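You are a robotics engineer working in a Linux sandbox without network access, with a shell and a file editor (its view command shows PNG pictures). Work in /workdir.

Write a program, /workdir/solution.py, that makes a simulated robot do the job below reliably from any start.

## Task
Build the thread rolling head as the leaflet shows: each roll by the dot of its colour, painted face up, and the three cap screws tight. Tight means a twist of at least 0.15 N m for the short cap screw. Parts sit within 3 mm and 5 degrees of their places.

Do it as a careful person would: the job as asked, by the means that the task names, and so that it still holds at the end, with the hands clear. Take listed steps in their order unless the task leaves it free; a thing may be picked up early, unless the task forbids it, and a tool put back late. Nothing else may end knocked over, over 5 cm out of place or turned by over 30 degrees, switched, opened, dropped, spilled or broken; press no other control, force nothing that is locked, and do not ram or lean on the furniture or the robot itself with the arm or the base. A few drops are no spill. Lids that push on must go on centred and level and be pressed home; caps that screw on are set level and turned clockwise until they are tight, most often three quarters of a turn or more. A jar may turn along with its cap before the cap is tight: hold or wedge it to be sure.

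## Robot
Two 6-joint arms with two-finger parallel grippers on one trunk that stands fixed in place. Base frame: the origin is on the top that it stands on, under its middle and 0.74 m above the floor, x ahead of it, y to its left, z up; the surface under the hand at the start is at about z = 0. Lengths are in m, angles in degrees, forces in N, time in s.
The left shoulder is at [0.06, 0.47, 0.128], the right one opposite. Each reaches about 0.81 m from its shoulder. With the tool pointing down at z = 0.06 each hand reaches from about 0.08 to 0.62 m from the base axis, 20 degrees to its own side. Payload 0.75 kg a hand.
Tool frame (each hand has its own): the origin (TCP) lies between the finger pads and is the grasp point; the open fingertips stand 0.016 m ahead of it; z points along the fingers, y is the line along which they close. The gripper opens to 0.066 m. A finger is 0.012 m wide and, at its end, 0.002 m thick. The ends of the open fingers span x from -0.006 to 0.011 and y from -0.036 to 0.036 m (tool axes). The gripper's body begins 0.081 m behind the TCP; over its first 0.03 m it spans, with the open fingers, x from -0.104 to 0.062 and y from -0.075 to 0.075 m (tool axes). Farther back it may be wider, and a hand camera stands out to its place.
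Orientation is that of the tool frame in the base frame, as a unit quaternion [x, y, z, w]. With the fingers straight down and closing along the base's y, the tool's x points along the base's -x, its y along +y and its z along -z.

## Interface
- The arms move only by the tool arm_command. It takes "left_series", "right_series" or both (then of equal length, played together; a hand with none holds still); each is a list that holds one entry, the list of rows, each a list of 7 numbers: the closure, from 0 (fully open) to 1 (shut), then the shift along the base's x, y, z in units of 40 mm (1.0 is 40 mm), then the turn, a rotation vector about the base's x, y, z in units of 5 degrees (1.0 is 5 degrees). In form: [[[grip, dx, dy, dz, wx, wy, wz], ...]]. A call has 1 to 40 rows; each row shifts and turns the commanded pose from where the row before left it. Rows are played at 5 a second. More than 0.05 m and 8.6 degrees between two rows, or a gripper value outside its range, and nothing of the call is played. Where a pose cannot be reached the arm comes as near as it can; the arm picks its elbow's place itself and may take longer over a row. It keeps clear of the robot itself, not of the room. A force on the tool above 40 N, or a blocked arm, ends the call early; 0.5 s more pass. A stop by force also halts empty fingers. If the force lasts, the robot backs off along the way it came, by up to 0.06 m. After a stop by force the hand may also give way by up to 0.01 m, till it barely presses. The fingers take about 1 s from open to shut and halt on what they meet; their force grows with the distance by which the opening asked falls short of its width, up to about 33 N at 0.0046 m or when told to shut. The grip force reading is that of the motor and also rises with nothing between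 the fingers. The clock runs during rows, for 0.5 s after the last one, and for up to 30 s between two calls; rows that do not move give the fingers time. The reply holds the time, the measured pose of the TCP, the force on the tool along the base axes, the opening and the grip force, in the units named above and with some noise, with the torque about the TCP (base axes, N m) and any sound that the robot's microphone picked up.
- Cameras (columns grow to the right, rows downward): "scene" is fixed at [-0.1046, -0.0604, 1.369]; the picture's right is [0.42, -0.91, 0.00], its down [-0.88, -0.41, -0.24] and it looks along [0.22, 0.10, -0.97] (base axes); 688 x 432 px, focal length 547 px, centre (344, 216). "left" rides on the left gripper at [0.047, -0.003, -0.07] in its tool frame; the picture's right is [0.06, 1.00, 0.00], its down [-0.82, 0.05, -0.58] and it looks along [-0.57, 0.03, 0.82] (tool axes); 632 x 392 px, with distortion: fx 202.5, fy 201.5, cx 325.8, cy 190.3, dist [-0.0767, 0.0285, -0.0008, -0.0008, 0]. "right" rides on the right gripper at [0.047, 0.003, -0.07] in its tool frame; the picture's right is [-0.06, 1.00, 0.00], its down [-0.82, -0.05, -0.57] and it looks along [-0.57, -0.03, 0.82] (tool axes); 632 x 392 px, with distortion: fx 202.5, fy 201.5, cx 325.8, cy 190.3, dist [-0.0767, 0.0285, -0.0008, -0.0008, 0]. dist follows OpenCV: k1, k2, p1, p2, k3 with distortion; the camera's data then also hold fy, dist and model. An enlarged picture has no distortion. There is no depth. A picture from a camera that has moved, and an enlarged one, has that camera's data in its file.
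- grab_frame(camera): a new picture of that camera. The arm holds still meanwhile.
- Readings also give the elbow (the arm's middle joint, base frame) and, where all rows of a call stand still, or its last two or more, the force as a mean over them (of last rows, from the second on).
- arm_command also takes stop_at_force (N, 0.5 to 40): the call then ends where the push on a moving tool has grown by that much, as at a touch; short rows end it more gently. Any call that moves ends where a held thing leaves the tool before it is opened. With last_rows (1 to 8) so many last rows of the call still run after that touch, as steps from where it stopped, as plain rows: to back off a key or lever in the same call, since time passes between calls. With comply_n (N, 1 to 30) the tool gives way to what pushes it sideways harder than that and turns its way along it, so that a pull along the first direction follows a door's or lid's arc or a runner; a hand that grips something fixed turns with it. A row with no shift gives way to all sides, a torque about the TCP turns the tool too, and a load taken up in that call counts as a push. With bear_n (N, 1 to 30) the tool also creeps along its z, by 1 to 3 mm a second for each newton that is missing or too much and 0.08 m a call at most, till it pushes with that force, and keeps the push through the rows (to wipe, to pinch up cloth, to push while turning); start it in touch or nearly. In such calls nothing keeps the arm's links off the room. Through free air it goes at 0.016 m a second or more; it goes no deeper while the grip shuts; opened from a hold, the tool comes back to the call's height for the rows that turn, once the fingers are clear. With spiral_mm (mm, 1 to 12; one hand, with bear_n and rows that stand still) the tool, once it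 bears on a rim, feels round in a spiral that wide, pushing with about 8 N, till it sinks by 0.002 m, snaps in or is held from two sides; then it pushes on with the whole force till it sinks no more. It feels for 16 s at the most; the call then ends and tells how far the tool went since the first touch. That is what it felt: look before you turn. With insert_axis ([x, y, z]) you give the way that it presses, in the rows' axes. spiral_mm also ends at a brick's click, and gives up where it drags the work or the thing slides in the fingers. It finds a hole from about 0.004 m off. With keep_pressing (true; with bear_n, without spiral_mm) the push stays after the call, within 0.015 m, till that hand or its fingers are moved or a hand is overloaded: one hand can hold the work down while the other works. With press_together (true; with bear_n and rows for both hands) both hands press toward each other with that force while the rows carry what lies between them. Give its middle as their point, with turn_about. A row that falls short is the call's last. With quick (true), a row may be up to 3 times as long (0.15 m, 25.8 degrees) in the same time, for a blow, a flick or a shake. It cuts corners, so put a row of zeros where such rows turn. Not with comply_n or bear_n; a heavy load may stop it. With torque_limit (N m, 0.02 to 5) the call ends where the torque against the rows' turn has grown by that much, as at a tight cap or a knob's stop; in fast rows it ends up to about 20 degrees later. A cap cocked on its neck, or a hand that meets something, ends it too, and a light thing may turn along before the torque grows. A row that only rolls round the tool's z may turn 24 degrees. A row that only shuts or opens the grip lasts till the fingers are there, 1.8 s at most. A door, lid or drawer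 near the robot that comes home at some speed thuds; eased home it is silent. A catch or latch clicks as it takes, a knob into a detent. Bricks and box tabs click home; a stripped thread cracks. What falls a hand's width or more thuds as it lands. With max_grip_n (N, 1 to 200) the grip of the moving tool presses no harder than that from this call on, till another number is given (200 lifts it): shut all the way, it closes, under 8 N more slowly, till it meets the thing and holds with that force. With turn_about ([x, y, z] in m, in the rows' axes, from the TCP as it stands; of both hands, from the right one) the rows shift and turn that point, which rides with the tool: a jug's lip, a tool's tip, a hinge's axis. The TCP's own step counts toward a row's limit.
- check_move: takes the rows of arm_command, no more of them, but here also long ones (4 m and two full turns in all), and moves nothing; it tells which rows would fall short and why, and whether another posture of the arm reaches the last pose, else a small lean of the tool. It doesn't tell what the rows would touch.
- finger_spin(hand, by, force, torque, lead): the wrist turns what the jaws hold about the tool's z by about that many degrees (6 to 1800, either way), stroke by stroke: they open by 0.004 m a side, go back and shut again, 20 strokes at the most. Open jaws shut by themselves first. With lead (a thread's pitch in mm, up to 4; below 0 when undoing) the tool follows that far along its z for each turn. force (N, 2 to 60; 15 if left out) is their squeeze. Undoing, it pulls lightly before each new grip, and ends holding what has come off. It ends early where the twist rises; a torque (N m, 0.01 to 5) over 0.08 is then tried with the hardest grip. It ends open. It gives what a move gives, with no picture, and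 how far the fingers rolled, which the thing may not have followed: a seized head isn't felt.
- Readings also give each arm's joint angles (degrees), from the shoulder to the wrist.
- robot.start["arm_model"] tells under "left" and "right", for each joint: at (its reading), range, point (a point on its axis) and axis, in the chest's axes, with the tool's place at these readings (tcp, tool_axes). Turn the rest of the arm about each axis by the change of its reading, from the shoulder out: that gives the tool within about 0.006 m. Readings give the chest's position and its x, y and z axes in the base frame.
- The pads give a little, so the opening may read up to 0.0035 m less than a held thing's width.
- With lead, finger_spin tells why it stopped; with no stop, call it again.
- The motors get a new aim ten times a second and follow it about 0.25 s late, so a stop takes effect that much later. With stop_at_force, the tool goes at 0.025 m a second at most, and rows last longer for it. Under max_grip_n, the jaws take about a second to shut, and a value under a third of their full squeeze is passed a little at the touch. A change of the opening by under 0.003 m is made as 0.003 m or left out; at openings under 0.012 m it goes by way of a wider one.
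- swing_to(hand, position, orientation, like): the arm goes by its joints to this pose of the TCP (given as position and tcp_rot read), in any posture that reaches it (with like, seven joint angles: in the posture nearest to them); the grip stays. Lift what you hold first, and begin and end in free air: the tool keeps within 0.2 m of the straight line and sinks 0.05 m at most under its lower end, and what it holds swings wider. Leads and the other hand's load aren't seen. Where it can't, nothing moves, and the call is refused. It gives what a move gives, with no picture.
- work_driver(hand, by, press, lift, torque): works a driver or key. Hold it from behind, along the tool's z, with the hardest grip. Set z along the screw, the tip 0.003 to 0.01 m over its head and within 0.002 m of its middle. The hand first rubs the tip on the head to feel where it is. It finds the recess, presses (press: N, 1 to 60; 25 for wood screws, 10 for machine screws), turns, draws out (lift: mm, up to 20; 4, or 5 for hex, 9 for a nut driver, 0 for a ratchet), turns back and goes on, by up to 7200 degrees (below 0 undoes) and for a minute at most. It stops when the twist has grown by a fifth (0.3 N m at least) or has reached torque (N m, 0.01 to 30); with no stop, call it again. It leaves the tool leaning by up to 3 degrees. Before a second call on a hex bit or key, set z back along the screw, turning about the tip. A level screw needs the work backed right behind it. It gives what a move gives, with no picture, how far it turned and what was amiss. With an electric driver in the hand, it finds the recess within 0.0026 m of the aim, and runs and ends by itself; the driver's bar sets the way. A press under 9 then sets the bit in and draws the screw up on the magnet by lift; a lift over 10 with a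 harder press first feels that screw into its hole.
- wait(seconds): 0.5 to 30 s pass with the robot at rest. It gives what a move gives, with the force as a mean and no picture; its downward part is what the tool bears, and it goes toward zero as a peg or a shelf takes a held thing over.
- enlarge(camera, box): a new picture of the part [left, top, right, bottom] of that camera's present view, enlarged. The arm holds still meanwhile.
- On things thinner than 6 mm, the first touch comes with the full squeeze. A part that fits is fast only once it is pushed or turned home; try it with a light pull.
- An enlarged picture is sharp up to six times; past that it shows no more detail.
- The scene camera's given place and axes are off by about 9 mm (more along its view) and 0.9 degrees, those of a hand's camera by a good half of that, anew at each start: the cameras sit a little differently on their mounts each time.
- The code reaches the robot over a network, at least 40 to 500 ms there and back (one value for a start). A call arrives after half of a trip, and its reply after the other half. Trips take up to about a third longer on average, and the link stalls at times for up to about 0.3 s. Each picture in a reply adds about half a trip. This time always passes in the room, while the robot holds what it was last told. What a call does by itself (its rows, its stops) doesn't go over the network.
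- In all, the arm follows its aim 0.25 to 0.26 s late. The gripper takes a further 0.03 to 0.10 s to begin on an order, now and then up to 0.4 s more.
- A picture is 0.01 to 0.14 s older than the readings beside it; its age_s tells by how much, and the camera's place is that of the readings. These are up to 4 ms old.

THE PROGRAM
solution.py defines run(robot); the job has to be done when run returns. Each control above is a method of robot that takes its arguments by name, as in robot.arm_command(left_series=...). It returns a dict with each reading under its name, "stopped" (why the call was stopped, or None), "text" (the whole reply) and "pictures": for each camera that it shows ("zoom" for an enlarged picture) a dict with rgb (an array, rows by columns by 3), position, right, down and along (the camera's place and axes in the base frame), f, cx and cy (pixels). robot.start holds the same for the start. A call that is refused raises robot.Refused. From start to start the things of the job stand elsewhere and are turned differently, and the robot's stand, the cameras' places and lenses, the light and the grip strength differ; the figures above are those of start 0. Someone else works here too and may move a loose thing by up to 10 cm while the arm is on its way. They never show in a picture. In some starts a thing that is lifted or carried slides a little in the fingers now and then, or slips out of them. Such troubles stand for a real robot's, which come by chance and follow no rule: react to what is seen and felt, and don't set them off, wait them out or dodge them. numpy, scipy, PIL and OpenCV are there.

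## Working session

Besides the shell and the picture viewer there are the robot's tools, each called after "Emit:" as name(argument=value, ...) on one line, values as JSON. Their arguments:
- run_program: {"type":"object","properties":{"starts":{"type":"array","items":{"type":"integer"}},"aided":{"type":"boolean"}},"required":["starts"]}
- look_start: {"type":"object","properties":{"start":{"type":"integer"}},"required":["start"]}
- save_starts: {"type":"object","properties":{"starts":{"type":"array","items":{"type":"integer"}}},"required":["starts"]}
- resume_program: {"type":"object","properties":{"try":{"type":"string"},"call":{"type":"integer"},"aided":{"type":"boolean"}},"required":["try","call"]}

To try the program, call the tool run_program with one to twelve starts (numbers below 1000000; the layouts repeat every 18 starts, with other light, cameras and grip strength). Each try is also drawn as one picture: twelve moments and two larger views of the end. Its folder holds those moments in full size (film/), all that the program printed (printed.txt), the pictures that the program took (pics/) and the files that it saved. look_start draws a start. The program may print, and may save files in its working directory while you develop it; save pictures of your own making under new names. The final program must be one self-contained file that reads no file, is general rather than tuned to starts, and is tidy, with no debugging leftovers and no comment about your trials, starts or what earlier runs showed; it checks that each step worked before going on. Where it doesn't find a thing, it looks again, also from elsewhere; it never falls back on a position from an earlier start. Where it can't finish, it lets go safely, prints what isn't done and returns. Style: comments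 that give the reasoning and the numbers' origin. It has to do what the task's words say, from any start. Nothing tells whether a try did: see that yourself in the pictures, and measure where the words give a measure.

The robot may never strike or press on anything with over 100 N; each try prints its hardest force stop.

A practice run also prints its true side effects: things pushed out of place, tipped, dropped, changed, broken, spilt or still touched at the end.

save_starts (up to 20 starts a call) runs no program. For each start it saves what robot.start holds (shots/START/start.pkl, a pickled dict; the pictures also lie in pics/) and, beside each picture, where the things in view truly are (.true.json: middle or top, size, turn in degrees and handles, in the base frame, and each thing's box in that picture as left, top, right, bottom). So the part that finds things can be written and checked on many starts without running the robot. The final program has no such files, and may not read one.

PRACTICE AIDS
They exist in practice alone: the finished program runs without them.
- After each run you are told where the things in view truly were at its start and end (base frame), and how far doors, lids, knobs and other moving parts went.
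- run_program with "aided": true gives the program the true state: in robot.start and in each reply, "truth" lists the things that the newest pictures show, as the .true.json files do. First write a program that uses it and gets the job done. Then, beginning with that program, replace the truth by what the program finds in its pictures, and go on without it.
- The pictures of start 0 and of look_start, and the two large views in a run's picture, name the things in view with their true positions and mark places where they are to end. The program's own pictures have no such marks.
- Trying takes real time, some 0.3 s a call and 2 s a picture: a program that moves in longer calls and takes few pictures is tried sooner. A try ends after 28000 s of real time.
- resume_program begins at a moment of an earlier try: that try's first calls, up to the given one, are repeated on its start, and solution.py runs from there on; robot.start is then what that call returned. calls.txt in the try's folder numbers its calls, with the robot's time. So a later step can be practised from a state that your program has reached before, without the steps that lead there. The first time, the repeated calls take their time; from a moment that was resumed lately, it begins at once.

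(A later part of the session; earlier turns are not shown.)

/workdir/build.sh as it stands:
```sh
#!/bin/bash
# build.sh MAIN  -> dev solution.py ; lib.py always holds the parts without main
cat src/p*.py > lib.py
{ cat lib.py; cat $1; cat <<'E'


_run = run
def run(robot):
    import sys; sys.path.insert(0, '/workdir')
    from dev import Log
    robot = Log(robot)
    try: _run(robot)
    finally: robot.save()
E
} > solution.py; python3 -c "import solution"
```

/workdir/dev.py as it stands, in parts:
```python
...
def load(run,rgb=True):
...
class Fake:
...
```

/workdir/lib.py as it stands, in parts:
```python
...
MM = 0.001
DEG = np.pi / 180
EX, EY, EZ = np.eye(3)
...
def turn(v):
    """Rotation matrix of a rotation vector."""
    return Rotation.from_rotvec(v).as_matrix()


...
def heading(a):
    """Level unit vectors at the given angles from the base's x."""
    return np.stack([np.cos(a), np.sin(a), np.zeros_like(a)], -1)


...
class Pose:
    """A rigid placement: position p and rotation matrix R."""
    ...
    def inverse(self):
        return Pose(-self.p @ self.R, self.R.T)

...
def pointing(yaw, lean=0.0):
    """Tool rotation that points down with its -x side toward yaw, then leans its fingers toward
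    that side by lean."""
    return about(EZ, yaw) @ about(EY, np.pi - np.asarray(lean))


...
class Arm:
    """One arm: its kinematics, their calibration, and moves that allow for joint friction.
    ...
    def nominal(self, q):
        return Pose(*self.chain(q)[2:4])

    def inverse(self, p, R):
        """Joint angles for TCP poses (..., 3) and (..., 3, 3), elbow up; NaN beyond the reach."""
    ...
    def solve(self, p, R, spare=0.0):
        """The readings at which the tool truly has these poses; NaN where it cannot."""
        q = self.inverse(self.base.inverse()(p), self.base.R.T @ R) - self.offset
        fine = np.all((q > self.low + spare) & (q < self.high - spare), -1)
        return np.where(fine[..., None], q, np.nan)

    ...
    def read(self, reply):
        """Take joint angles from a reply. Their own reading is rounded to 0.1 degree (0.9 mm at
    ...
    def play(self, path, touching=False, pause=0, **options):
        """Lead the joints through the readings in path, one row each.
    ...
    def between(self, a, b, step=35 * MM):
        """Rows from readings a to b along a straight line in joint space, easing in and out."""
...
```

```bash
cd /workdir && cat src/p7_look.py src/p8_handle.py
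```

```text
# ---------------------------------------------------------------- moving and looking

HALVES = ([10, 0, 350, 211], [290, 0, 630, 211])    # the picture above the open fingers, in two zooms


class Looking:
    """Both arms at the bench: how they get about, calibrate themselves and find the things."""

    def __init__(self, robot):
        self.robot = robot
        self.left, self.right = self.arms = Arm(robot, "left"), Arm(robot, "right")
        self.bench = Bench(self.arms)
        self.parked = set()

    def go(self, arm, goal):
        """Bring a hand to a pose, with the other one out of the way."""
        for other in self.arms:
            if other is not arm:
                self.park(other)
        self.parked.discard(arm)
        self.travel(arm, goal)

    def travel(self, arm, goal):
        upset = arm.play(route(self.bench, arm, goal))
        if upset:
            self.robot.say('UPSET', upset, arm.reply['text'][-300:])  #DBG
            arm.shunned.append(arm.solve(goal.p, goal.R))
            raise Trouble(f"the {arm.name} arm was stopped: {upset}")

    def park(self, arm):
        if arm not in self.parked:
            self.travel(arm, Pose((0.28, 1.05 * arm.shoulder[1], 0.27), pointing(0)))
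            self.parked.add(arm)

    def pictures_from(self, arm, pose):
        try:
            self.go(arm, pose)
        except Trouble:
            return []
        return [arm.shoot(box) for box in HALVES]

    def sweep(self, arm):
        """Pictures of the arm's side of the bench, in three strips that overlap."""
        y = 0.28 if arm is self.left else -0.17
        return [shot for x, lean in ((0.38, 12), (0.30, -2), (0.20, -7))
                for shot in self.pictures_from(arm, Pose((x, y, 0.33), pointing(0, lean * DEG)))]

    def closer_pictures(self):
        """Pictures of the bench piece by piece, from other sides than the sweep's."""
        for arm, ys in ((self.left, (0.08, 0.28, 0.48)), (self.right, (-0.02, -0.22, -0.42))):
            for y, x in itertools.product(ys, (0.46, 0.29, 0.12)):
                q, far, tilt = views(self.bench, arm, np.array([x, y, 0]), (0.33, 0.42), (0, 12, 27))
                if len(q):
                    turned = np.abs(arm.tools(q)[1][:, 0, 0])
                    yield self.pictures_from(arm, arm.true(q[np.argmin(tilt + far + 0.3 * turned + 0.05 * length(q - arm.q))]))

    def find_head(self, shots):
        """The best sighting of the head in the pictures, and the picture that gave it."""
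        rolls = sum((shape, i) in self.bench.mounted for i, shape in enumerate(ROLLS))
        found = [(head, shot) for shot in shots for head in find_body(shot, self.bench.head_shape(), rolls)]
        return max(found, key=lambda pair: pair[0].quality, default=(None, None))

    def calibrate(self, arm, place):
        """Calibrate an arm on views of the body; returns the body's pose in the arm's own frame."""
        seen = []
        for pose in varied_views(self.bench, arm, place):
            try:
                self.go(arm, pose)
            except Trouble:
                continue
            head, shot = self.find_head([arm.shoot_at(place, 85 * MM)])
            if head:
                seen.append((shot.q, shot.camera.inverse() * head.pose))
        if len(seen) >= 6:
            body, misfit = arm.calibrate(seen)
            self.robot.say('calibrated', arm.name, len(seen), misfit, arm.offset / DEG)  #DBG
            if misfit < 2:
                return body
        raise Trouble(f"the {arm.name} arm's views of the body do not agree")

    def get_bearings(self):
        """Calibrate both arms; returns the sweeps that were taken for it."""
        for arm in self.arms:
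            arm.offset, arm.base, arm.mount, arm.calibrated = np.zeros(6), Pose(), arm.read_mount, False
        shots = self.sweep(self.left)
        head, first = self.find_head(shots)
        for more in () if head else self.closer_pictures():
            head, first = self.find_head(more)
            if head:
                break
        else:
            if not head:
                raise Trouble("the body is nowhere to be seen")
        shots += self.sweep(self.right)
        self.robot.tag = 'cal'  #DBG
        for_right, for_left = (self.calibrate(arm, head.centre) for arm in (self.right, self.left))
        # From here on the body stands level on z = 0, where the left arm sees it.
        body = flat(*for_left.p[:2], 0, for_left.yaw)
        self.left.base, self.right.base = body * for_left.inverse(), body * for_right.inverse()
        # That holds for both arms only if it has stayed put since its first picture.
        then = first.arm.true(first.q) * first.arm.mount * first.camera.inverse() * head.pose
        self.robot.say('body', body.p / MM, body.yaw / DEG, 'then', (then.p - body.p) / MM, wrap(then.yaw - body.yaw) / DEG, 'right base', (self.right.base(body.p) - body.p) / MM, rotvec(self.right.base.R) / DEG)  #DBG
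        if length((then.p - body.p)[:2]) > 6 * MM or abs(wrap(then.yaw - body.yaw)) > 2.5 * DEG:
            raise Trouble("the body was moved during the calibration")
        for arm in self.arms:
            arm.calibrated = True
            self.robot.note('cal', arm.name, offset=arm.offset, mount=arm.mount, base=arm.base)  #DBG
        for shot in shots:
            shot.locate(shot.arm.true(shot.q))
        return shots

    def survey(self):
        """Find everything anew, from more places as long as something is missing."""
        self.robot.tag = 'survey'  #DBG
        shots = self.sweep(self.left) + self.sweep(self.right) if self.left.calibrated else self.get_bearings()
        self.robot.tag = 'survey'  #DBG
        bench, more = self.bench, self.closer_pictures()
        bench.things, bench.head = bench.all_of(LEAFLET) or find_leaflet(shots), None
        while shots is not None:
            bench.head = bench.head or self.find_head(shots)[0]
            for shot in shots:
                self.take_in(shot)
            self.robot.say('survey: missing', bench.missing(), ' '.join(f'{t.shape.name}({t.centre[0]*1e3:.0f},{t.centre[1]*1e3:.0f})' for t in bench.things))  #DBG
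            shots = next(more, None) if bench.missing() else None
        if not bench.head:
            raise Trouble("the body is nowhere to be seen")

    def take_in(self, shot):
        """Note the loose things in a picture, but for what is seen on the head or on the leaflet."""
        bench = self.bench
        screens = [solid for thing in bench.all_of(LEAFLET)[:1] + [bench.head] if thing for solid in thing.solids]
        for thing in find_loose(shot):
            if shot.sees(thing.centre[None], screens)[0]:
                bench.note(thing)
        for holder in bench.all_of(SPINDLE_BLOCK) + bench.all_of(SCREW_BLOCK):
            for thing in find_standing(shot, holder):
                bench.note(thing)


# ---------------------------------------------------------------- taking and placing parts

# How far a thing may stray from where it is expected: along, then about x, y and z.
STANDING = (5 * MM, 5 * MM, 1 * MM, 1 * DEG, 1 * DEG, 10 * DEG)
HEAD = (5 * MM, 5 * MM, 1.5 * MM, 0.2 * DEG, 0.2 * DEG, 5 * DEG)
IN_HAND = (1.5 * MM, 0.2 * MM, 1 * MM, 0.3 * DEG, 1.5 * DEG, 1.5 * DEG)     # the jaws fix its y
ON_HEAD = (1 * MM, 1 * MM, 4 * MM, 1.5 * DEG, 1.5 * DEG, 3 * DEG)

# Heights above its seat at which a part can catch on its way down: the hole's rim, or the spindle's
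# top and shoulder. A screw passes the plate and then rests on its thread.
SPINDLE_TOP = BODY_TOP - JOURNAL + SPINDLE_LENGTH
CATCHES = {SPINDLE: [JOURNAL], RING: [SPINDLE_TOP - BODY_TOP, SPINDLE_TOP - JOURNAL - BODY_TOP],
           PLATE: [SPINDLE_TOP - POST_TOP], SCREW: [SHANK]}
CATCHES.update({roll: [height - RING_HEIGHT for height in CATCHES[RING]] for roll in ROLLS})
THREAD = (SHANK - PLATE_TOP - 1) * MM       # how far a screw that rests on its thread is above its seat


class Handling(Looking):
    """Takes parts and leaves them, with a look before and after each move."""

    def look_at(self, arm, thing):
        """A close look at a thing on the bench; returns it as it truly lies."""
        shot = arm.shoot_at(thing.pose(thing.shape.corners), 12 * MM)
        solids = self.bench.solids_near(thing)
        fits = [fit(shot, thing.shape, thing.pose, STANDING, 3 * MM, search, solids) for search in (0, 10 * MM)]
        self.robot.say('  look', thing.shape.name, [(round(f.support, 2), round(f.seen, 2)) for f in fits], (fits[0].centre - thing.centre) / MM, angle_between(fits[0].pose.axis, thing.pose.axis) / DEG)  #DBG
        for seen in best_of(fits, 0.6, 0.25):
            self.bench.swap(thing, seen)
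            return seen
        raise Trouble(f"the {thing.shape.name} is not where it was")

    def look_at_head(self, shot, solids=(), sigma=HEAD):
        """Bring the head's pose up to date from a picture, if that shows enough of it."""
        head = self.bench.head
        seen = fit(shot, head.shape, head.pose, sigma, 2.5 * MM, solids=solids)
        if seen.seen < 0.08:
            return
        if seen.support < 0.7:
            seen = fit(shot, head.shape, head.pose, HEAD, 2.5 * MM, 10 * MM, solids)
        self.robot.say('  head', seen.support, seen.seen, (seen.pose.p - head.pose.p) / MM, rotvec(seen.pose.R @ head.pose.R.T) / DEG)  #DBG
        if seen.support < 0.6:
            raise Trouble("the head is not where it was")
        # It stands level; only its place and its turn are taken, at the height of its top.
        top = seen.pose(POST_TOP * MM * EZ)
        self.bench.head = Thing(head.shape, flat(*top[:2], top[2] - POST_TOP * MM, seen.pose.yaw))

    def look_at_load(self, arm, shot):
        """Bring the load's pose in the hand up to date: it may have slid."""
        held = arm.held
        if arm.opening < held.shape.width - 4.5 * MM:
            arm.held = None
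            raise Trouble(f"the {held.shape.name} has slipped out of the fingers")
        seen = fit(shot, held.shape, shot.tool * held.pose, IN_HAND, 2 * MM, in_hand=True)
        if seen.support < 0.75:
            loose = np.multiply(IN_HAND, (3, 1, 4, 1, 4, 2))
            seen = max(seen, fit(shot, held.shape, shot.tool * held.pose, loose, 4 * MM, 9 * MM, in_hand=True), key=lambda t: t.support)
        new = shot.tool.inverse() * seen.pose
        self.robot.say('  load', seen.support, seen.seen, 'grip', (new(held.shape.grip) - held.pose(held.shape.grip)) / MM, 'foot', (new.p - held.pose.p) / MM, rotvec(new.R @ held.pose.R.T) / DEG)  #DBG
        if seen.support < 0.5:
            raise Trouble(f"the {held.shape.name} is not in the fingers as it was")
        arm.held = Thing(held.shape, new)

    def take(self, arm, thing, hold):
        """Take a part from the bench; hold is the tool's pose in the part's frame."""
        shape = thing.shape
        arm.closure = 0.0
        self.go(arm, (thing.pose * hold).shifted(RISE * EZ))
        thing = self.look_at(arm, thing)
        grasp = thing.pose * hold
        if self.bench.room(grasp.p[None], grasp.R[None], hand_points(shape.width + TO_TAKE))[0] < -1.5 * MM:
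            raise Trouble(f"there is no room to take the {shape.name}")
        self.come_down(arm, grasp, shape.width + TO_TAKE)
        arm.set_opening(0)
        self.robot.say('  shut', arm.opening / MM, arm.reply[arm.name + '_finger_force'], (grasp.inverse() * arm.pose).p / MM)  #DBG
        if not shape.width - 4.5 * MM < arm.opening < shape.width + 1.5 * MM:
            self.let_go(arm, shape)
            raise Trouble(f"the fingers missed the {shape.name}")
        # The jaws have centred it between them and set it parallel to their faces.
        pose = arm.pose.inverse() * thing.pose
        R = about(EX, np.arctan(pose.axis[1] / pose.axis[2]) if abs(pose.axis[2]) > 0.3 else 0) @ pose.R
        arm.held = Thing(shape, Pose(pose(shape.grip) * (1, 0, 1) - R @ shape.grip, R))
        self.bench.swap(thing)
        arm.ease_to(arm.pose.shifted(30 * MM * EZ), step=8 * MM, touching=True)

    def come_down(self, arm, grasp, opening):
        """From above a pose, lower the fingers to it, only that wide open."""
        arm.set_opening(opening)
        above = grasp.shifted((self.clearing(arm, grasp) + 4 * MM) * EZ)
        arm.ease_to(above, PINCH, 15 * MM)
        arm.settle(above, PINCH, 1.5 * MM, 3 * MM)
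        arm.ease_to(grasp, PINCH, 8 * MM)
        arm.settle(grasp, PINCH, 1.3 * MM, 1.2 * MM)

    def clearing(self, arm, grasp):
        return 14 * MM

    def let_go(self, arm, shape, up=35 * MM):
        """Open a little and draw the fingers straight up."""
        arm.held = None
        arm.set_opening(shape.width + TO_LET_GO)
        arm.ease_to(arm.pose.shifted(up * EZ), PINCH, 10 * MM, touching=True)

    def lower(self, arm, pose, height):
        """Lower the load to that height over a pose, gently; returns how far above it it stays."""
        hold, foot = arm.held.pose.inverse(), arm.held.pose.p
        arm.ease_to(pose.shifted(height * EZ) * hold, foot, 5 * MM, touching=True)
        off = arm.off_by(pose * hold, foot)
        self.robot.say('  lower to', height / MM, off / MM, arm.force, arm.opening / MM)  #DBG
        return off[2]

    def put_on(self, arm, key):
        """Lead the load into its seat on the head and let go."""
        bench, shape = self.bench, key[0]
        catches = np.multiply(CATCHES[shape], MM)
        rest = THREAD if shape is SCREW else 0
        cost, pose = placing(bench, arm, shape, arm.held.pose.inverse(), (bench.head.pose * seat(*key)).shifted(rest * EZ))
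        if cost == np.inf:
            raise Trouble(f"the {shape.name} cannot be put on as it is held")
        local = bench.head.pose.inverse() * pose.shifted(-rest * EZ)

        def tool(height):
            return (bench.head.pose * local).shifted(height * EZ) * arm.held.pose.inverse()

        def look(sigma):
            shot = arm.shoot_at(np.vstack([bench.head.pose(rim(50 * MM, 50 * MM)), arm.pose(arm.held.pose(shape.corners))]), 6 * MM)
            self.look_at_load(arm, shot)
            shot.held = arm.held
            shot.locate(shot.tool)
            self.look_at_head(shot, sigma=sigma)

        self.go(arm, vantage(bench, arm, tool(catches[0] + 35 * MM)))
        look(HEAD)
        if length((arm.pose.p - tool(0).p)[:2]) > 15 * MM:
            self.go(arm, tool(catches[0] + 35 * MM))
        arm.ease_to(tool(catches[0] + 8 * MM), arm.held.pose.p)
        look(np.multiply(HEAD, 0.1))
        arm.ease_to(tool(catches[0] + 3 * MM), arm.held.pose.p)
        arm.settle(tool(catches[0] + 3 * MM), arm.held.pose.p, 0.6 * MM)
        for catch in catches:
            if self.lower(arm, bench.head.pose * local, catch - 6 * MM) > catch - 2.5 * MM:
                raise Trouble(f"the {shape.name} has caught on its way down")
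        if self.lower(arm, bench.head.pose * local, rest - 3 * MM) > rest + 2.5 * MM:
            raise Trouble(f"the {shape.name} does not go home")
        self.let_go(arm, shape, max(catches[0] - rest, 25 * MM))
        return local.shifted(rest * EZ)

    def inspect(self, arm, key, local):
        """Look at a part on the head; returns its true pose in the body's frame."""
        bench, shape = self.bench, key[0]
        bench.mount(key, local)
        arm.closure = 0.0
        pose = arm.pose
        self.go(arm, pose.shifted((0.125 - pose(PINCH)[2]) * EZ))
        bench.mount(key)
        expected = Thing(shape, bench.head.pose * local)
        shot = arm.shoot_at(bench.head.pose(rim(50 * MM, 50 * MM)), 8 * MM)
        self.look_at_head(shot, expected.solids)
        seen = fit(shot, shape, bench.head.pose * local, ON_HEAD, 3 * MM, solids=bench.head.solids)
        found = bench.head.pose.inverse() * seen.pose
        self.robot.say('  inspect', shape.name, seen.support, seen.seen, (found(shape.middle) - local(shape.middle)) / MM, rotvec(found.R @ local.R.T) / DEG)  #DBG
        if seen.support < 0.5:
            raise Trouble(f"the {shape.name} is not on the head")
        return found

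    def set_down(self, arm, target):
        """Leave the load on the bench at a target."""
        shape = arm.held.shape
        cost, pose = placing(self.bench, arm, shape, arm.held.pose.inverse(), target)
        if cost == np.inf:
            raise Trouble(f"the {shape.name} cannot be set down as it is held")
        self.go(arm, pose.shifted(30 * MM * EZ) * arm.held.pose.inverse())
        self.look_at_load(arm, arm.shoot_at(arm.pose(arm.held.pose(shape.corners)), 10 * MM))
        arm.ease_to(pose.shifted(6 * MM * EZ) * arm.held.pose.inverse(), arm.held.pose.p)
        self.lower(arm, pose, -2 * MM)
        thing = Thing(shape, arm.pose * arm.held.pose)
        self.let_go(arm, shape)
        thing = Thing(shape, pose.shifted((thing.centre - pose(shape.middle)) * (1, 1, 0)))
        self.bench.things.append(thing)
        return thing
```

```bash
cd /workdir && cat src/p9_job.py; cat mo2.py mo3.py m_ramp.py off.py viz.py
```

```text
# ---------------------------------------------------------------- the job

PITCH = 1.25            # of an M8 thread, in mm


class Job(Handling):
    """Builds the head step by step."""

    def target(self, key):
        return (self.bench.head.pose * seat(*key)).shifted((THREAD if key[0] is SCREW else 0) * EZ)

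    def choose(self, keys):
        """The easiest way to bring some loose part straight to one of these seats."""
        options = []
        for arm in self.arms:
            for thing in self.bench.all_of(keys[0][0]):
                ways = grasps(self.bench, arm, thing)
                for key in keys:
                    cost, hold = transfer(self.bench, arm, thing, self.target(key), ways)
                    options.append((cost + (arm in self.parked), arm, thing, hold, key))
        return min(options, key=lambda option: option[0])

    def free_places(self, shape, but=None):
        """Poses in which a part could rest on the bench, the roomiest first."""
        spots = np.array([(x, y, 5 * MM) for x in np.arange(0.18, 0.45, 0.02) for y in np.arange(-0.12, 0.42, 0.02)])
        others = [t for t in self.bench.fixed + self.bench.things + [self.bench.head] if t is not but]
        room = np.min([solid.gap(spots) for t in others for solid in t.obstacles], 0)
        room -= length(shape.corners[:, :2]).max()
        if shape in (SPINDLE, SCREW):
            turns = [(yaw, SCREW_TILT if shape is SCREW else np.pi / 2) for yaw in np.arange(8) * 45 * DEG]
        else:
            turns = [(yaw, 0) for yaw in (np.arange(4) * 30 * DEG if shape is PLATE else [0])]
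        return [(spot, [resting(shape, spot, *t) for t in turns]) for spot, free in zip(spots, room) if free > 30 * MM]

    def hand_over(self, keys):
        """Set a part down where, and so that, an arm can take it to one of these seats."""
        bench, shape, best = self.bench, keys[0][0], (np.inf,)
        for thing in bench.all_of(shape):
            ways = {arm: grasps(bench, arm, thing) for arm in self.arms}
            places = self.free_places(shape, thing)
            places.sort(key=lambda place: length(place[0][:2] - (0.30, 0.04)))
            for spot, poses in places[:60:6]:
                for pose in poses:
                    cost, hold, arm = min((transfer(bench, arm, thing, pose, ways[arm]) + (arm,) for arm in self.arms), key=lambda o: o[0])
                    if cost < best[0]:
                        cost += min(transfer(bench, other, Thing(shape, pose), self.target(key))[0] for other in self.arms for key in keys[:1])
                        best = min(best, (cost, arm, thing, hold, pose), key=lambda o: o[0])
                if best[0] < 16:
                    break
            if best[0] < np.inf:
                break
        if best[0] == np.inf:
            raise Trouble(f"no way was found to bring the {shape.name} to the head")
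        cost, arm, thing, hold, pose = best
        self.robot.say('hand over', shape.name, arm.name, cost, thing.centre / MM, pose.p / MM)  #DBG
        self.take(arm, thing, hold)
        self.set_down(arm, pose)

    def add(self, keys):
        """Put one part on, at whichever of these seats is easiest."""
        self.robot.tag = keys[0][0].name  #DBG
        cost, arm, thing, hold, key = self.choose(keys)
        if cost > 25:
            self.hand_over(keys)
            cost, arm, thing, hold, key = self.choose(keys)
        if cost == np.inf:
            raise Trouble(f"the {key[0].name} cannot be brought to the head")
        self.robot.say('add', key[0].name, key[1], arm.name, cost, thing.centre / MM, 'lean', angle_between(hold.axis, -EZ) / DEG)  #DBG
        self.take(arm, thing, hold)
        local = self.put_on(arm, key)
        found = self.inspect(arm, key, local)
        self.bench.mount(key, found if key[0] in (PLATE, SCREW) else local)
        return key

    def spin_pose(self, i, height):
        """The arm and the tool's pose with which the i-th screw, that far above its seat, is turned."""
        head = (self.bench.head.pose * seat(SCREW, i))(SCREW.grip + height * EZ)
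        R = pointing(SPINS)
        p = np.broadcast_to(head + (PINCH[2] + 1 * MM) * EZ, (len(R), 3))
        options = []
        for arm in self.arms:
            q = arm.solve(p, R, SPARE)
            options += [(abs(x[5]) + 8 * max(1 - x[2] / (45 * DEG), 0) + (arm in self.parked), arm, Pose(p[0], r))
                        for x, r in zip(q, R) if not np.isnan(x[0])]
        if not options:
            raise Trouble("no arm reaches the screw upright")
        return min(options, key=lambda option: option[0])[1:]

    def tighten(self, i):
        key, bench = (SCREW, i), self.bench
        self.robot.tag = 'tighten'  #DBG
        for _ in range(5):
            height = bench.mounted[key].pose.p[2] - seat(*key).p[2]
            arm, pose = self.spin_pose(i, height)
            arm.closure = 0.0
            self.go(arm, pose.shifted(30 * MM * EZ))
            bench.mount(key, self.inspect(arm, key, bench.mounted[key].pose))
            height = bench.mounted[key].pose.p[2] - seat(*key).p[2]
            arm, pose = self.spin_pose(i, max(height, 0))
            self.come_down(arm, pose, SCREW.width + 8 * MM)
            arm.settle(pose, PINCH * EZ, 0.6 * MM)
            reply = self.robot.finger_spin(hand=arm.name, by=1800, force=15, torque=0.25, lead=PITCH)
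            arm.read(reply)
            arm.lose_aim()
            self.robot.say('  spin', height / MM, (arm.pose.p - pose.p) / MM, arm.q / DEG, reply['stopped'], {k: v for k, v in reply.items() if not k.startswith(('left_', 'right_', 'chest')) and k not in ('pictures', 'text', 'truth', 'stopped', 'time_s')}, [l for l in reply['text'].split('\n') if not l.startswith(('left_', 'right_', 'chest', 'time_s'))])  #DBG
            arm.closure = 1 - arm.opening / FULL_OPENING
            bench.mount(key, bench.mounted[key].pose.shifted((arm.pose.p - pose.p) * EZ))
            arm.ease_to(arm.pose.shifted(20 * MM * EZ))
            if 'tight' in reply['text']:
                return

    def build(self):
        self.survey()
        for shapes in ([SPINDLE] * 3, [RING] * 3, ROLLS, [PLATE], [SCREW] * 3):
            keys = [(shape, i) for i, shape in enumerate(shapes)]
            while keys:
                key = self.add([k for k in keys if k[0] is keys[0][0]])
                keys.remove(key)
                if key[0] is SCREW:
                    self.tighten(key[1])
        for arm in self.arms:
            self.park(arm)
from viz import *
import sys
np.set_printoptions(precision=2,suppress=True,linewidth=200,floatmode='fixed')
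def data(run,h):
    lg,notes,ps=load(run,False); A=Arm(Fake(lg),h); C=A.nominal(A.q); out=[]; pic={p['i']:p for p in ps}; N={i:k for i,a,k in notes if a[0]=='play'}
    for i,(n,kw,r,tag) in enumerate(lg):
        if n=='arm_command' and h+'_series' in kw:
            rows=np.array(kw[h+'_series'][0])
            for row in rows: C=Pose(C.p+row[1:4]*.04,turn(row[4:]*5*DEG)@C.R)
            q0=A.q.copy(); A.read(r)
            if 'out of reach' in r['text'] or r['stopped']: break
            if i in N: out.append(dict(i=i,C=C,q=A.q.copy(),q0=q0,way=N[i]['way'],touch=N[i]['touching'],pause=np.all(rows[-2:,1:]==0),force=A.force,tag=tag,rows=rows))
        elif n=='enlarge' and kw['camera']==h and out: out[-1].setdefault('qp',A.angles_of(pic[i]))
        elif n=='finger_spin' and kw['hand']==h: break
    return lg,A,out
def basis(A,q):
    e,w,t,R,ax=A.chain(q); r=lambda a,b,k:np.cross(b-a,-EZ)@ax[k]
    return dict(u=r(A.shoulder,e,1),f=r(e,w,1),t=r(w,t,1),t4=r(w,t,3),t5=r(w,t,4))
if __name__=='__main__':
  for run in sys.argv[1:]:
    lg,A,O=data(run,'left'); R0=Arm(Fake(lg),'left'); R0=R0.nominal(R0.q).R
    O=[o for o in O if not o['touch']]
    Q=np.array([o['q'] for o in O]); Cp=np.array([o['C'].p for o in O]); CR=np.array([o['C'].R for o in O]); W=np.array([o['way'] for o in O]); M=np.array([o['q']-o['q0'] for o in O])
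    use=(M*W>.15*DEG); P=np.array([o['pause'] for o in O])
    B=[basis(A,q) for q in Q]; g={k:np.array([b[k] for b in B]) for k in B[0]}
    G2=g['u']*1.0+g['f']*.75+g['t']*.3; G3=g['f']*.75+g['t']*.3
    def model(x):
        aim=A.inverse(Cp+x[:3]*MM,CR@R0.T@turn(x[3:6]*DEG)@R0)
        sag=np.stack([0*G2,x[6]*G2,x[7]*G3,x[8]*g['t4'],x[9]*g['t5'],0*G2],1)
        sl=x[10:16]+np.stack([x[16]*G2,x[17]*G2,x[18]*G3,0*G2,0*G2,0*G2],1)+np.where(P,0,1)[:,None]*x[19:25]
        return (Q-aim)/DEG-sag+W*sl
    r=least_squares(lambda x:np.r_[np.nan_to_num(model(x)[use]),x*.003],np.zeros(25)); x=r.x; E=model(x)
    print(run,len(O),'off',x[:3],x[3:6],'to down',rotvec(pointing(0)@R0.T)/DEG,'sag',x[6:10],'\n slack',x[10:16],x[16:19],'fast extra',x[19:25])
    for nm,m in (('slow',P),('fast',~P)): print(' ',nm,np.array([np.sqrt(np.nanmean(E[use[:,j]&m,j]**2)) if (use[:,j]&m).any() else -1 for j in range(6)]),(use&m[:,None]).sum(0))
    for j in (1,2,4): print(j+1,' '.join(f"{o['i']}:{E[k,j]:+.2f}" for k,o in enumerate(O) if use[k,j] and P[k] and o['i']>118))
from viz import *
lg,notes,ps=load('runs/013_start9',False); A=Arm(Fake(lg),'left'); R0=A.nominal(A.q).R; C=Pose(A.nominal(A.q).p+[0,0,.0103],turn(np.array([-1.2,-.55,0])*DEG)@R0); O=[]
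for i,(n,kw,r,tag) in enumerate(lg[1:]):
    for row in np.array(kw['left_series'][0]): C=Pose(C.p+row[1:4]*.04,turn(row[4:]*5*DEG)@C.R)
    A.read(r); O.append((A.inverse(C.p,C.R),A.q.copy(),A.force,A.nominal(A.q).p-C.p))
aim,q,F,E=[np.array(x) for x in zip(*O)]; ims=[]
for name,ys,sc in [(f'q{j+1}-aim (black), q/4 (red)',[(q-aim)[:,j]/DEG,q[:,j]/DEG/4],60) for j in (1,2,4)]+[('Fz, Fx',[F[:,2],F[:,0]],15)]:
    im=np.full((230,1400,3),255,'u1'); X=lambda k:int(30+k*10.1)
    for v in range(-6,7): cv2.line(im,(0,115+v*30),(1400,115+v*30),(225,)*3)
    for y,col in zip(ys,((0,0,0),(0,0,255))):
        for a,b in ((0,89),(89,134)):
            m=np.median(y[a:b]); P=np.array([(X(k),115-(y[k]-m)*sc) for k in range(a,b)]).astype('i4'); cv2.polylines(im,[P],False,col,1,cv2.LINE_AA)
            for p in P: cv2.circle(im,tuple(p.tolist()),2,col,-1)
    for k in (0,22,44,66,88,111): cv2.line(im,(X(k+.5),0),(X(k+.5),230),(255,150,0))
    cv2.putText(im,name+f' grid {30/sc}',(40,15),0,.5,(0,0,0)); ims.append(im)
cv2.imwrite('v/a.png',np.vstack(ims))
np.set_printoptions(precision=2,suppress=True,linewidth=220,floatmode='fixed')
h=heading(-50*DEG)
for a,b in ((1,23),(23,45),(45,67),(67,89),(90,112)):
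    print(a,'dq3',np.diff(q[a-1:b,2])/DEG); print('  dq5',np.diff(q[a-1:b,4])/DEG); print('  rad',E[a:b]@h/MM)
print(q[[0,22,66,89]]/DEG)
def run(robot):
    A=Arm(robot,'left')
    for r,n in ((.54,0),(.42,1)):
        w=-50*DEG; goal=Pose(A.shoulder*[1,1,0]+r*heading(w)+.17*EZ,pointing(w))
        A.play(A.between(A.q,A.solve(goal.p,goal.R)),pause=3)
        for d in ((-EZ,heading(w)) if n==0 else (-EZ,)):
            for s in (1,-1):
                robot.tag=f'ramp{n}'
                for k in range(22):
                    step=(s*d*(.8 if k<8 else .5)*MM*(2 if d[2] else 1)/.04).tolist()
                    A.read(robot.arm_command(left_series=[[[0,*step,0,0,0],[0]*7]]))
"""offline planning on a surveyed run"""
from viz import *
import sys
def setup(run):
    lg,notes,A,S=shots(run,lambda p:False)
    J=Job(Fake(lg)); J.left,J.right=J.arms=A['left'],A['right']
    k=[k for i,a,k in notes if a[0]=='things'][0]
    N={s.name:s for s in PARTS+[SPINDLE_BLOCK,SCREW_BLOCK,LEAFLET]}
    J.bench.things=[Thing(N[n],Pose(*p[1:])) for n,p in k['things']]; J.bench.head=Thing(BODY,Pose(*k['head'][1:]))
    return J
if __name__=='__main__':
  for run in sys.argv[1:]:
    J=setup(run); o=[]
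    for shapes in ([SPINDLE] * 3, [RING] * 3, ROLLS, [PLATE], [SCREW] * 3):
        keys = [(shape, i) for i, shape in enumerate(shapes)]
        while keys:
            t=time.time(); cost,arm,thing,hold,key=J.choose([k for k in keys if k[0] is keys[0][0]])
            o.append(f"{key[0].name[:4]}{key[1]} {arm.name[0]} {cost:.1f} {angle_between(hold.axis,-EZ)/DEG if hold else -1:.0f}° ({time.time()-t:.1f}s)")
            keys.remove(key); J.bench.swap(thing); J.bench.mount(key,seat(*key))
    print(run,' | '.join(o))
from lib import *; from dev import *
def shots(run,pick=lambda p:True,cal=None):
    lg,notes,ps=load(run); A={h:Arm(Fake(lg),h) for h in ('left','right')}; out=[]
    C=pickle.load(open('v/cals.pkl','rb')).get(run,{})
    for i,a,k in notes:
        if a[0]=='cal' and 'base' in k: C[a[1]]=k
    for h,k in (C.items() if cal!=False else ()): a=A[h]; a.offset=k['offset']; a.mount=Pose(*k['mount'][1:]); a.base=Pose(*k['base'][1:]); a.calibrated=True
    for p in ps:
        if p['cam'] not in A or not pick(p): continue
        a=A[p['cam']]; a.read(p['read']); s=Shot(p,a); s.p=p; out.append(s)
    return lg,notes,A,out
def draw(s,gamma=.8):
    im=(255*(s.rgb[:,:,::-1]/255)**gamma).astype('u1').copy()
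    for px,g in getattr(s,'fits',[]):
        for (x,y),k in zip(px,g): cv2.circle(im,(int(x*8+.5),int(y*8+.5)),7,(0,255,255) if k>.5 else (0,0,255),-1,cv2.LINE_AA,3)
    return im
def wire(im,s,solid,col=(255,255,0)):
    if ((solid.corners-s.camera.p)@s.camera.axis).min()<.005: return
    cv2.polylines(im,[cv2.convexHull(s.project(solid.corners).astype('i4'))],True,col,1,cv2.LINE_AA)
def sheet(ims,out,cols=3,scale=.7,labels=None):
    ims=[cv2.resize(i,(int(632*scale),int(392*scale)),interpolation=cv2.INTER_AREA) for i in ims]
    for k,i in enumerate(ims):
        if labels: cv2.putText(i,str(labels[k]),(3,13),0,.45,(255,255,255),1,cv2.LINE_AA)
    while len(ims)%cols: ims.append(0*ims[0])
    cv2.imwrite(out,np.vstack([np.hstack(ims[j:j+cols]) for j in range(0,len(ims),cols)]))
def truths(lg):
    T={}
    for n,kw,r,tag in lg[::-1]:
        for t in r.get('truth') or []: T[(t['name'],tuple(np.round(np.array(t['centre'])*200).tolist()))]=t
    o={}
    for (n,_),t in T.items(): o.setdefault(n,[]).append(t)
    return o

def rect(s,pose,z,half,ppm=4,grid=5):
    n=int(2*half*ppm); g=(np.arange(n)+.5)/ppm-half; X,Y=np.meshgrid(g,-g)
    px=s.project(pose(np.dstack([X,Y,0*X+z])*MM)).astype('f4'); im=cv2.remap(draw0(s),px[...,0],px[...,1],cv2.INTER_CUBIC); o=im.copy()
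    for v in np.arange(-(half//grid)*grid,half,grid):
        k=int((v+half)*ppm); c=(0,0,255) if v==0 else (255,255,0) if v%(2*grid)==0 else (128,128,0); cv2.line(o,(k,0),(k,n),c,1); cv2.line(o,(0,k),(n,k),c,1)
    return cv2.addWeighted(im,.7,o,.3,0)
def draw0(s,gamma=.7): return (255*(s.rgb[:,:,::-1]/255)**gamma).astype('u1')
```

View /workdir/start0/pics/000_scene.png

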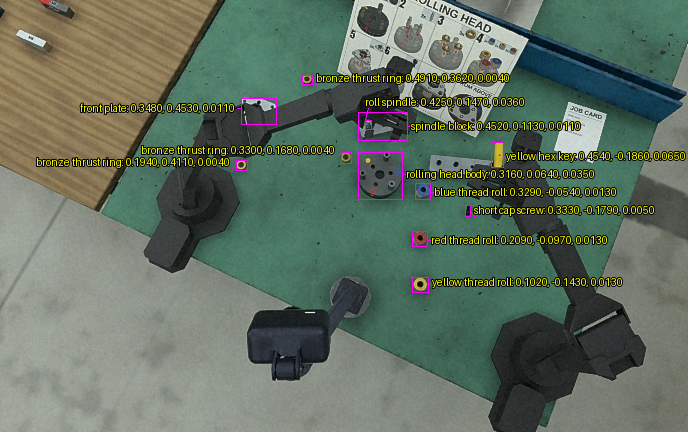

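```bash
cd /workdir && cat > m_ramp.py <<'E'
def run(robot):
    A=Arm(robot,'left')
    r=.54; w=-50*DEG; goal=Pose(A.shoulder*[1,1,0]+r*heading(w)+.17*EZ,pointing(w))
    A.play(A.between(A.q,A.solve(goal.p,goal.R)),pause=3)
    for wig in (0,.5,1.0,2.0):
        for s in (1,-1):
            robot.tag=f'ramp{wig}'
            # take up the slack first
            A.read(robot.arm_command(left_series=[[[0,*(s*heading(w)*8*MM/.04).tolist(),0,0,0],[0]*7]]))
            for k in range(12):
                step=(s*heading(w)*.4*MM/.04).tolist()
                A.read(robot.arm_command(left_series=[[[0,*step,0,0,wig/5],[0,0,0,0,0,0,-wig/5],[0]*7]]))
E
./build.sh m_ramp.py
```

```text
(no output)
```

Emit:
run_program(starts=[9], aided=true)

```text
start 9: the program ran to its end; ended at 149 s after 105 calls; force stops 0; side effects: none; picture: runs/014_start9/film.png
truly, at the start (base frame, m): rolling head body middle [0.261, -0.01, 0.035], turned -81.0 degrees; roll spindle middle [0.403, 0.169, 0.036], turned -108.0 degrees; bronze thrust ring middle [0.269, 0.146, 0.004], turned -113.0 degrees; red thread roll middle [0.309, -0.315, 0.013], turned 10.0 degrees; roll spindle middle [0.39, 0.127, 0.036], turned -108.0 degrees; bronze thrust ring middle [0.401, 0.362, 0.004], turned -9.0 degrees; yellow thread roll middle [0.101, -0.27, 0.013], turned -14.0 degrees; roll spindle middle [0.376, 0.085, 0.036], turned -108.0 degrees; bronze thrust ring middle [0.237, 0.402, 0.004], turned 147.0 degrees; blue thread roll middle [0.154, 0.018, 0.013], turned -98.0 degrees; front plate middle [0.053, 0.312, 0.011], turned -86.0 degrees; short cap screw middle [0.202, -0.109, 0.005], turned -166.0 degrees; short cap screw middle [0.36, -0.121, 0.005],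 turned 149.0 degrees; short cap screw middle [0.314, -0.228, 0.005], turned -73.0 degrees; yellow hex key middle [0.423, -0.161, 0.065], turned 1.0 degrees; spindle block middle [0.39, 0.127, 0.011], turned -108.0 degrees
truly, at the end (base frame, m): rolling head body middle [0.261, -0.01, 0.035], turned -81.0 degrees; roll spindle middle [0.403, 0.169, 0.036], turned -108.0 degrees; bronze thrust ring middle [0.269, 0.146, 0.004], turned -113.0 degrees; red thread roll middle [0.309, -0.315, 0.013], turned 10.0 degrees; roll spindle middle [0.39, 0.127, 0.036], turned -108.0 degrees; bronze thrust ring middle [0.401, 0.362, 0.004], turned -9.0 degrees; yellow thread roll middle [0.101, -0.27, 0.013], turned -14.0 degrees; roll spindle middle [0.376, 0.085, 0.036], turned -108.0 degrees; bronze thrust ring middle [0.237, 0.402, 0.004], turned 147.0 degrees; blue thread roll middle [0.154, 0.018, 0.013], turned -98.0 degrees; front plate middle [0.053, 0.312, 0.011], turned -86.0 degrees; short cap screw middle [0.202, -0.109, 0.005], turned -166.0 degrees; short cap screw middle [0.36, -0.121, 0.005], turned 149.0 degrees; short cap screw middle [0.314, -0.228, 0.005], turned -73.0 degrees; spindle block middle [0.39, 0.127, 0.011], turned -108.0 degrees; leaflet middle [0.595, -0.012, 0.133], turned -94.0 degrees
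```

```bash
cd /workdir && cat > mo4.py <<'E'
from viz import *
lg,notes,ps=load('runs/014_start9',False); A=Arm(Fake(lg),'left'); R0=A.nominal(A.q).R; C=Pose(A.nominal(A.q).p+[0,0,.0103],turn(np.array([-1.2,-.55,0])*DEG)@R0); O=[]
for i,(n,kw,r,tag) in enumerate(lg[1:]):
    for row in np.array(kw['left_series'][0]): C=Pose(C.p+row[1:4]*.04,turn(row[4:]*5*DEG)@C.R)
    A.read(r); O.append((A.inverse(C.p,C.R),A.q.copy(),A.force,A.nominal(A.q).p-C.p))
aim,q,F,E=[np.array(x) for x in zip(*O)]
np.set_printoptions(precision=2,suppress=True,linewidth=220,floatmode='fixed')
h=heading(-50*DEG)
for k in range(8):
    a=1+13*k; b=a+13
    print('wig',(0,.5,1,2)[k//2],'+-'[k%2]); print('  rad',E[a:b]@h/MM); print('  z  ',E[a:b,2]/MM)
    for j in (1,2,4,5): print('  e%d '%(j+1),(q-aim)[a:b,j]/DEG)
E
python3 mo4.py; grep -n "" runs/014_start9/calls.txt | head -5; python3 - <<'E'
import pickle
lg,_=pickle.load(open('/workdir/runs/014_start9/log.pkl','rb'))
print(lg[5][2]['text'])
E
```

```text
wig 0 +
  rad [-3.33 -2.78 -2.10 -1.69 -2.04 -1.64 -2.04 -1.48 -1.81 -1.16 -1.56 -1.83 -0.99]
  z   [-7.96 -6.99 -6.94 -7.31 -7.49 -7.99 -7.99 -7.60 -7.48 -7.61 -7.61 -7.58 -7.99]
  e2  [-1.47 -1.06 -0.92 -0.57 -0.89 -0.81 -1.18 -0.89 -1.30 -0.77 -1.28 -1.85 -1.45]
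  e3  [4.37 3.40 3.14 2.56 3.20 3.16 3.87 3.25 4.01 3.03 4.04 5.15 4.48]
  e5  [-1.99 -1.43 -1.41 -1.10 -1.42 -1.47 -1.81 -1.53 -1.91 -1.40 -1.89 -2.47 -2.19]
  e6  [-0.17 -0.17 -0.17 -0.16 -0.15 -0.14 -0.13 -0.09 -0.08 -0.01  0.01  0.02  0.04]
wig 0 -
  rad [ 0.34 -0.12  0.17 -0.32  0.01  0.17  0.66  0.18  0.53  0.24 -0.42 -0.12 -0.66]
  z   [-21.96 -22.01 -21.65 -21.44 -21.15 -20.90 -20.60 -22.07 -21.81 -20.82 -21.87 -21.60 -21.73]
  e2  [1.54 1.42 1.53 1.31 1.49 1.65 1.81 1.47 1.62 1.54 1.37 1.51 1.22]
  e3  [1.43 1.69 1.40 1.77 1.38 1.03 0.68 1.60 1.27 1.23 1.75 1.44 2.00]
  e5  [-0.75 -0.82 -0.70 -0.85 -0.65 -0.44 -0.32 -0.88 -0.74 -0.63 -0.85 -0.70 -1.00]
  e6  [-0.20 -0.21 -0.21 -0.22 -0.22 -0.23 -0.23 -0.26 -0.27 -0.17 -0.17 -0.17 -0.18]
wig 0.5 +
  rad [-2.48 -2.60 -1.90 -1.44 -1.75 -1.21 -1.81 -1.26 -1.62 -0.91 -1.22 -1.54 -0.91]
  z   [-8.00 -8.05 -8.17 -8.65 -8.62 -8.58 -8.61 -8.82 -8.81 -7.51 -7.49 -7.46 -7.68]
  e2  [-1.02 -1.23 -0.87 -0.63 -0.93 -0.50 -0.74 -0.53 -0.92 -0.06 -0.57 -1.14 -0.36]
  e3  [3.52 3.95 3.29 2.92 3.50 2.68 3.15 2.80 3.55 1.64 2.64 3.75 2.28]
  e5  [-1.61 -1.86 -1.55 -1.39 -1.69 -1.25 -1.37 -1.26 -1.63 -0.59 -1.10 -1.67 -0.89]
  e6  [-0.09 -0.08 -0.07 -0.05 -0.04 -0.23 -0.22 -0.21 -0.20 -0.20 -0.19 -0.18 -0.13]
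wig 0.5 -
  rad [ 0.70  0.36 -0.03  0.49 -0.12  0.39 -0.33  0.06 -0.35 -0.10  0.32 -0.00 -0.60]
  z   [-21.40 -21.33 -20.66 -20.42 -21.57 -22.30 -22.15 -21.85 -21.94 -21.69 -21.56 -21.02 -21.35]
  e2  [2.36 2.10 1.76 1.92 1.85 1.99 1.69 1.84 1.47 1.62 1.79 1.77 1.52]
  e3  [-0.20  0.27  0.79  0.42  0.79  0.67  1.21  0.87  1.58  1.25  0.91  0.84  1.37]
  e5  [ 0.35  0.10 -0.19 -0.07 -0.16 -0.21 -0.43 -0.28 -0.72 -0.55 -0.40 -0.26 -0.52]
  e6  [-0.24 -0.03 -0.21 -0.15 -0.14 -0.15 -0.15 -0.16 -0.16 -0.16 -0.17 -0.17 -0.18]
wig 1 +
  rad [-2.16 -1.85 -1.14 -1.52 -1.32 -1.11 -1.20 -0.48 -0.72 -1.00 -1.16 -0.71 -0.94]
  z   [ -7.75  -7.99  -7.97 -15.20 -13.46  -9.63 -13.96  -7.58  -6.88  -7.42  -8.46 -17.19  -8.30]
  e2  [-0.60 -0.11  0.68  0.50  0.41  0.00 -0.33  0.66  1.30  0.95  0.28 -0.17 -0.23]
  e3  [ 2.68  1.81  0.30  2.08  1.92  1.93  3.43  0.25 -1.13 -0.35  1.18  3.82  2.15]
  e5  [-1.09 -0.54  0.30 -0.67 -0.63 -0.75 -1.64  0.15  1.06  0.66 -0.19 -1.77 -0.79]
  e6  [-0.06 -0.31 -0.31 -0.18 -0.17 -0.13 -0.05 -0.12  0.00 -0.32 -0.06 -0.23 -0.22]
wig 1 -
  rad [ 0.82  0.89  0.43  0.08  0.47 -0.18  0.41  0.13  0.42 -0.15 -1.41 -0.30  0.17]
  z   [-21.81 -21.41 -21.33 -21.72 -21.40 -21.19 -21.84 -22.31 -21.76 -20.71 -20.44 -20.01 -21.73]
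  e2  [2.56 2.56 2.32 1.96 2.13 1.87 2.02 1.83 1.95 1.62 1.54 1.71 1.72]
  e3  [-0.51 -0.59 -0.14  0.62  0.23  0.69  0.54  0.98  0.65  1.06  1.17  0.77  1.09]
  e5  [ 0.55  0.58  0.38 -0.08  0.09 -0.07 -0.12 -0.38 -0.22 -0.39 -0.13 -0.13 -0.50]
  e6  [-0.23 -0.14  0.05 -0.36 -0.14 -0.25  0.04 -0.25 -0.14 -0.37 -0.26 -0.16 -0.19]
wig 2 +
  rad [-2.43 -1.65 -2.34 -1.66 -1.32 -0.78 -1.16 -0.45 -0.69 -0.52 -1.19 -0.39 -1.23]
  z   [ -7.91  -8.08  -8.51  -7.91  -8.69  -9.15  -8.09 -17.62 -16.52 -16.08 -13.29 -20.86  -8.77]
  e2  [-0.96 -0.10 -0.24  0.07 -0.24  0.33  0.56  0.33 -0.07  0.21  0.03  0.03 -0.46]
  e3  [3.40 1.81 2.17 1.45 2.21 1.20 0.55 2.91 3.46 2.85 2.64 4.17 2.70]
  e5  [-1.53 -0.60 -0.63 -0.32 -0.91 -0.36  0.15 -1.41 -1.70 -1.32 -1.00 -2.04 -1.03]
  e6  [-0.08 -0.37 -0.18 -0.14 -0.35 -0.24 -0.34 -0.11 -0.10  0.01 -0.08 -0.16 -0.13]
wig 2 -
  rad [ 0.73  0.13 -0.04  0.45  0.85  0.27 -0.22 -1.68 -1.20 -0.01 -0.65 -0.25 -0.85]
  z   [-21.10 -21.30 -21.82 -21.41 -22.30 -21.88 -21.27 -20.82 -20.31 -21.88 -21.87 -22.22 -21.51]
  e2  [2.44 2.15 1.81 1.99 2.07 1.69 1.46 1.47 1.66 1.74 1.39 1.54 1.33]
  e3  [-0.43  0.17  0.92  0.50  0.52  1.16  1.47  1.36  0.91  1.07  1.73  1.51  1.77]
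  e5  [ 0.50  0.24 -0.27 -0.10 -0.22 -0.55 -0.67 -0.18  0.02 -0.42 -0.77 -0.71 -0.76]
  e6  [-0.12 -0.08 -0.13 -0.23 -0.14 -0.14 -0.07 -0.16 -0.38 -0.09 -0.09 -0.38 -0.20]
1:1 2.9 s arm_command
2:2 4.0 s arm_command
3:3 5.5 s arm_command
4:4 6.8 s arm_command
5:5 8.3 s arm_command
time_s: 8.3
left_position: [0.4126, 0.0508, 0.1672]
left_tcp_rot: [0.421, 0.907, -0.007, -0.011]
left_ft_force: [-0.6, 0.8, 0.7]
left_mean force: [-4.11, 4.89, -2.16]
left_torque: [0.06, 0.07, 0.0]
left_gripper_width: 0.066
left_finger_force: 0.1
left_joint angles: [49.5, 47.7, 0.0, 26.7, 1.3, 106.5, 0.0]
left_elbow: [0.2299, 0.2709, 0.2859]
right_position: [0.3152, -0.3226, 0.2469]
right_tcp_rot: [-0.001, 1.0, -0.003, -0.005]
right_ft_force: [-0.5, -0.1, -0.2]
right_mean force: [0.2, 0.46, 0.03]
right_torque: [-0.04, 0.04, 0.01]
right_gripper_width: 0.066
right_finger_force: 0.0
right_joint angles: [30.0, -11.7, 0.0, 99.3, 0.0, 93.1, 29.9]
right_elbow: [0.0581, -0.471, 0.4341]
left joints allow a turn about the tool's z of: [170.0, -170.0]
chest position: [0.0, 0.0, 0.128]
chest axes: [[1.0, 0.0, 0.0], [0.0, 1.0, 0.0], [0.0, 0.0, 1.0]]
```

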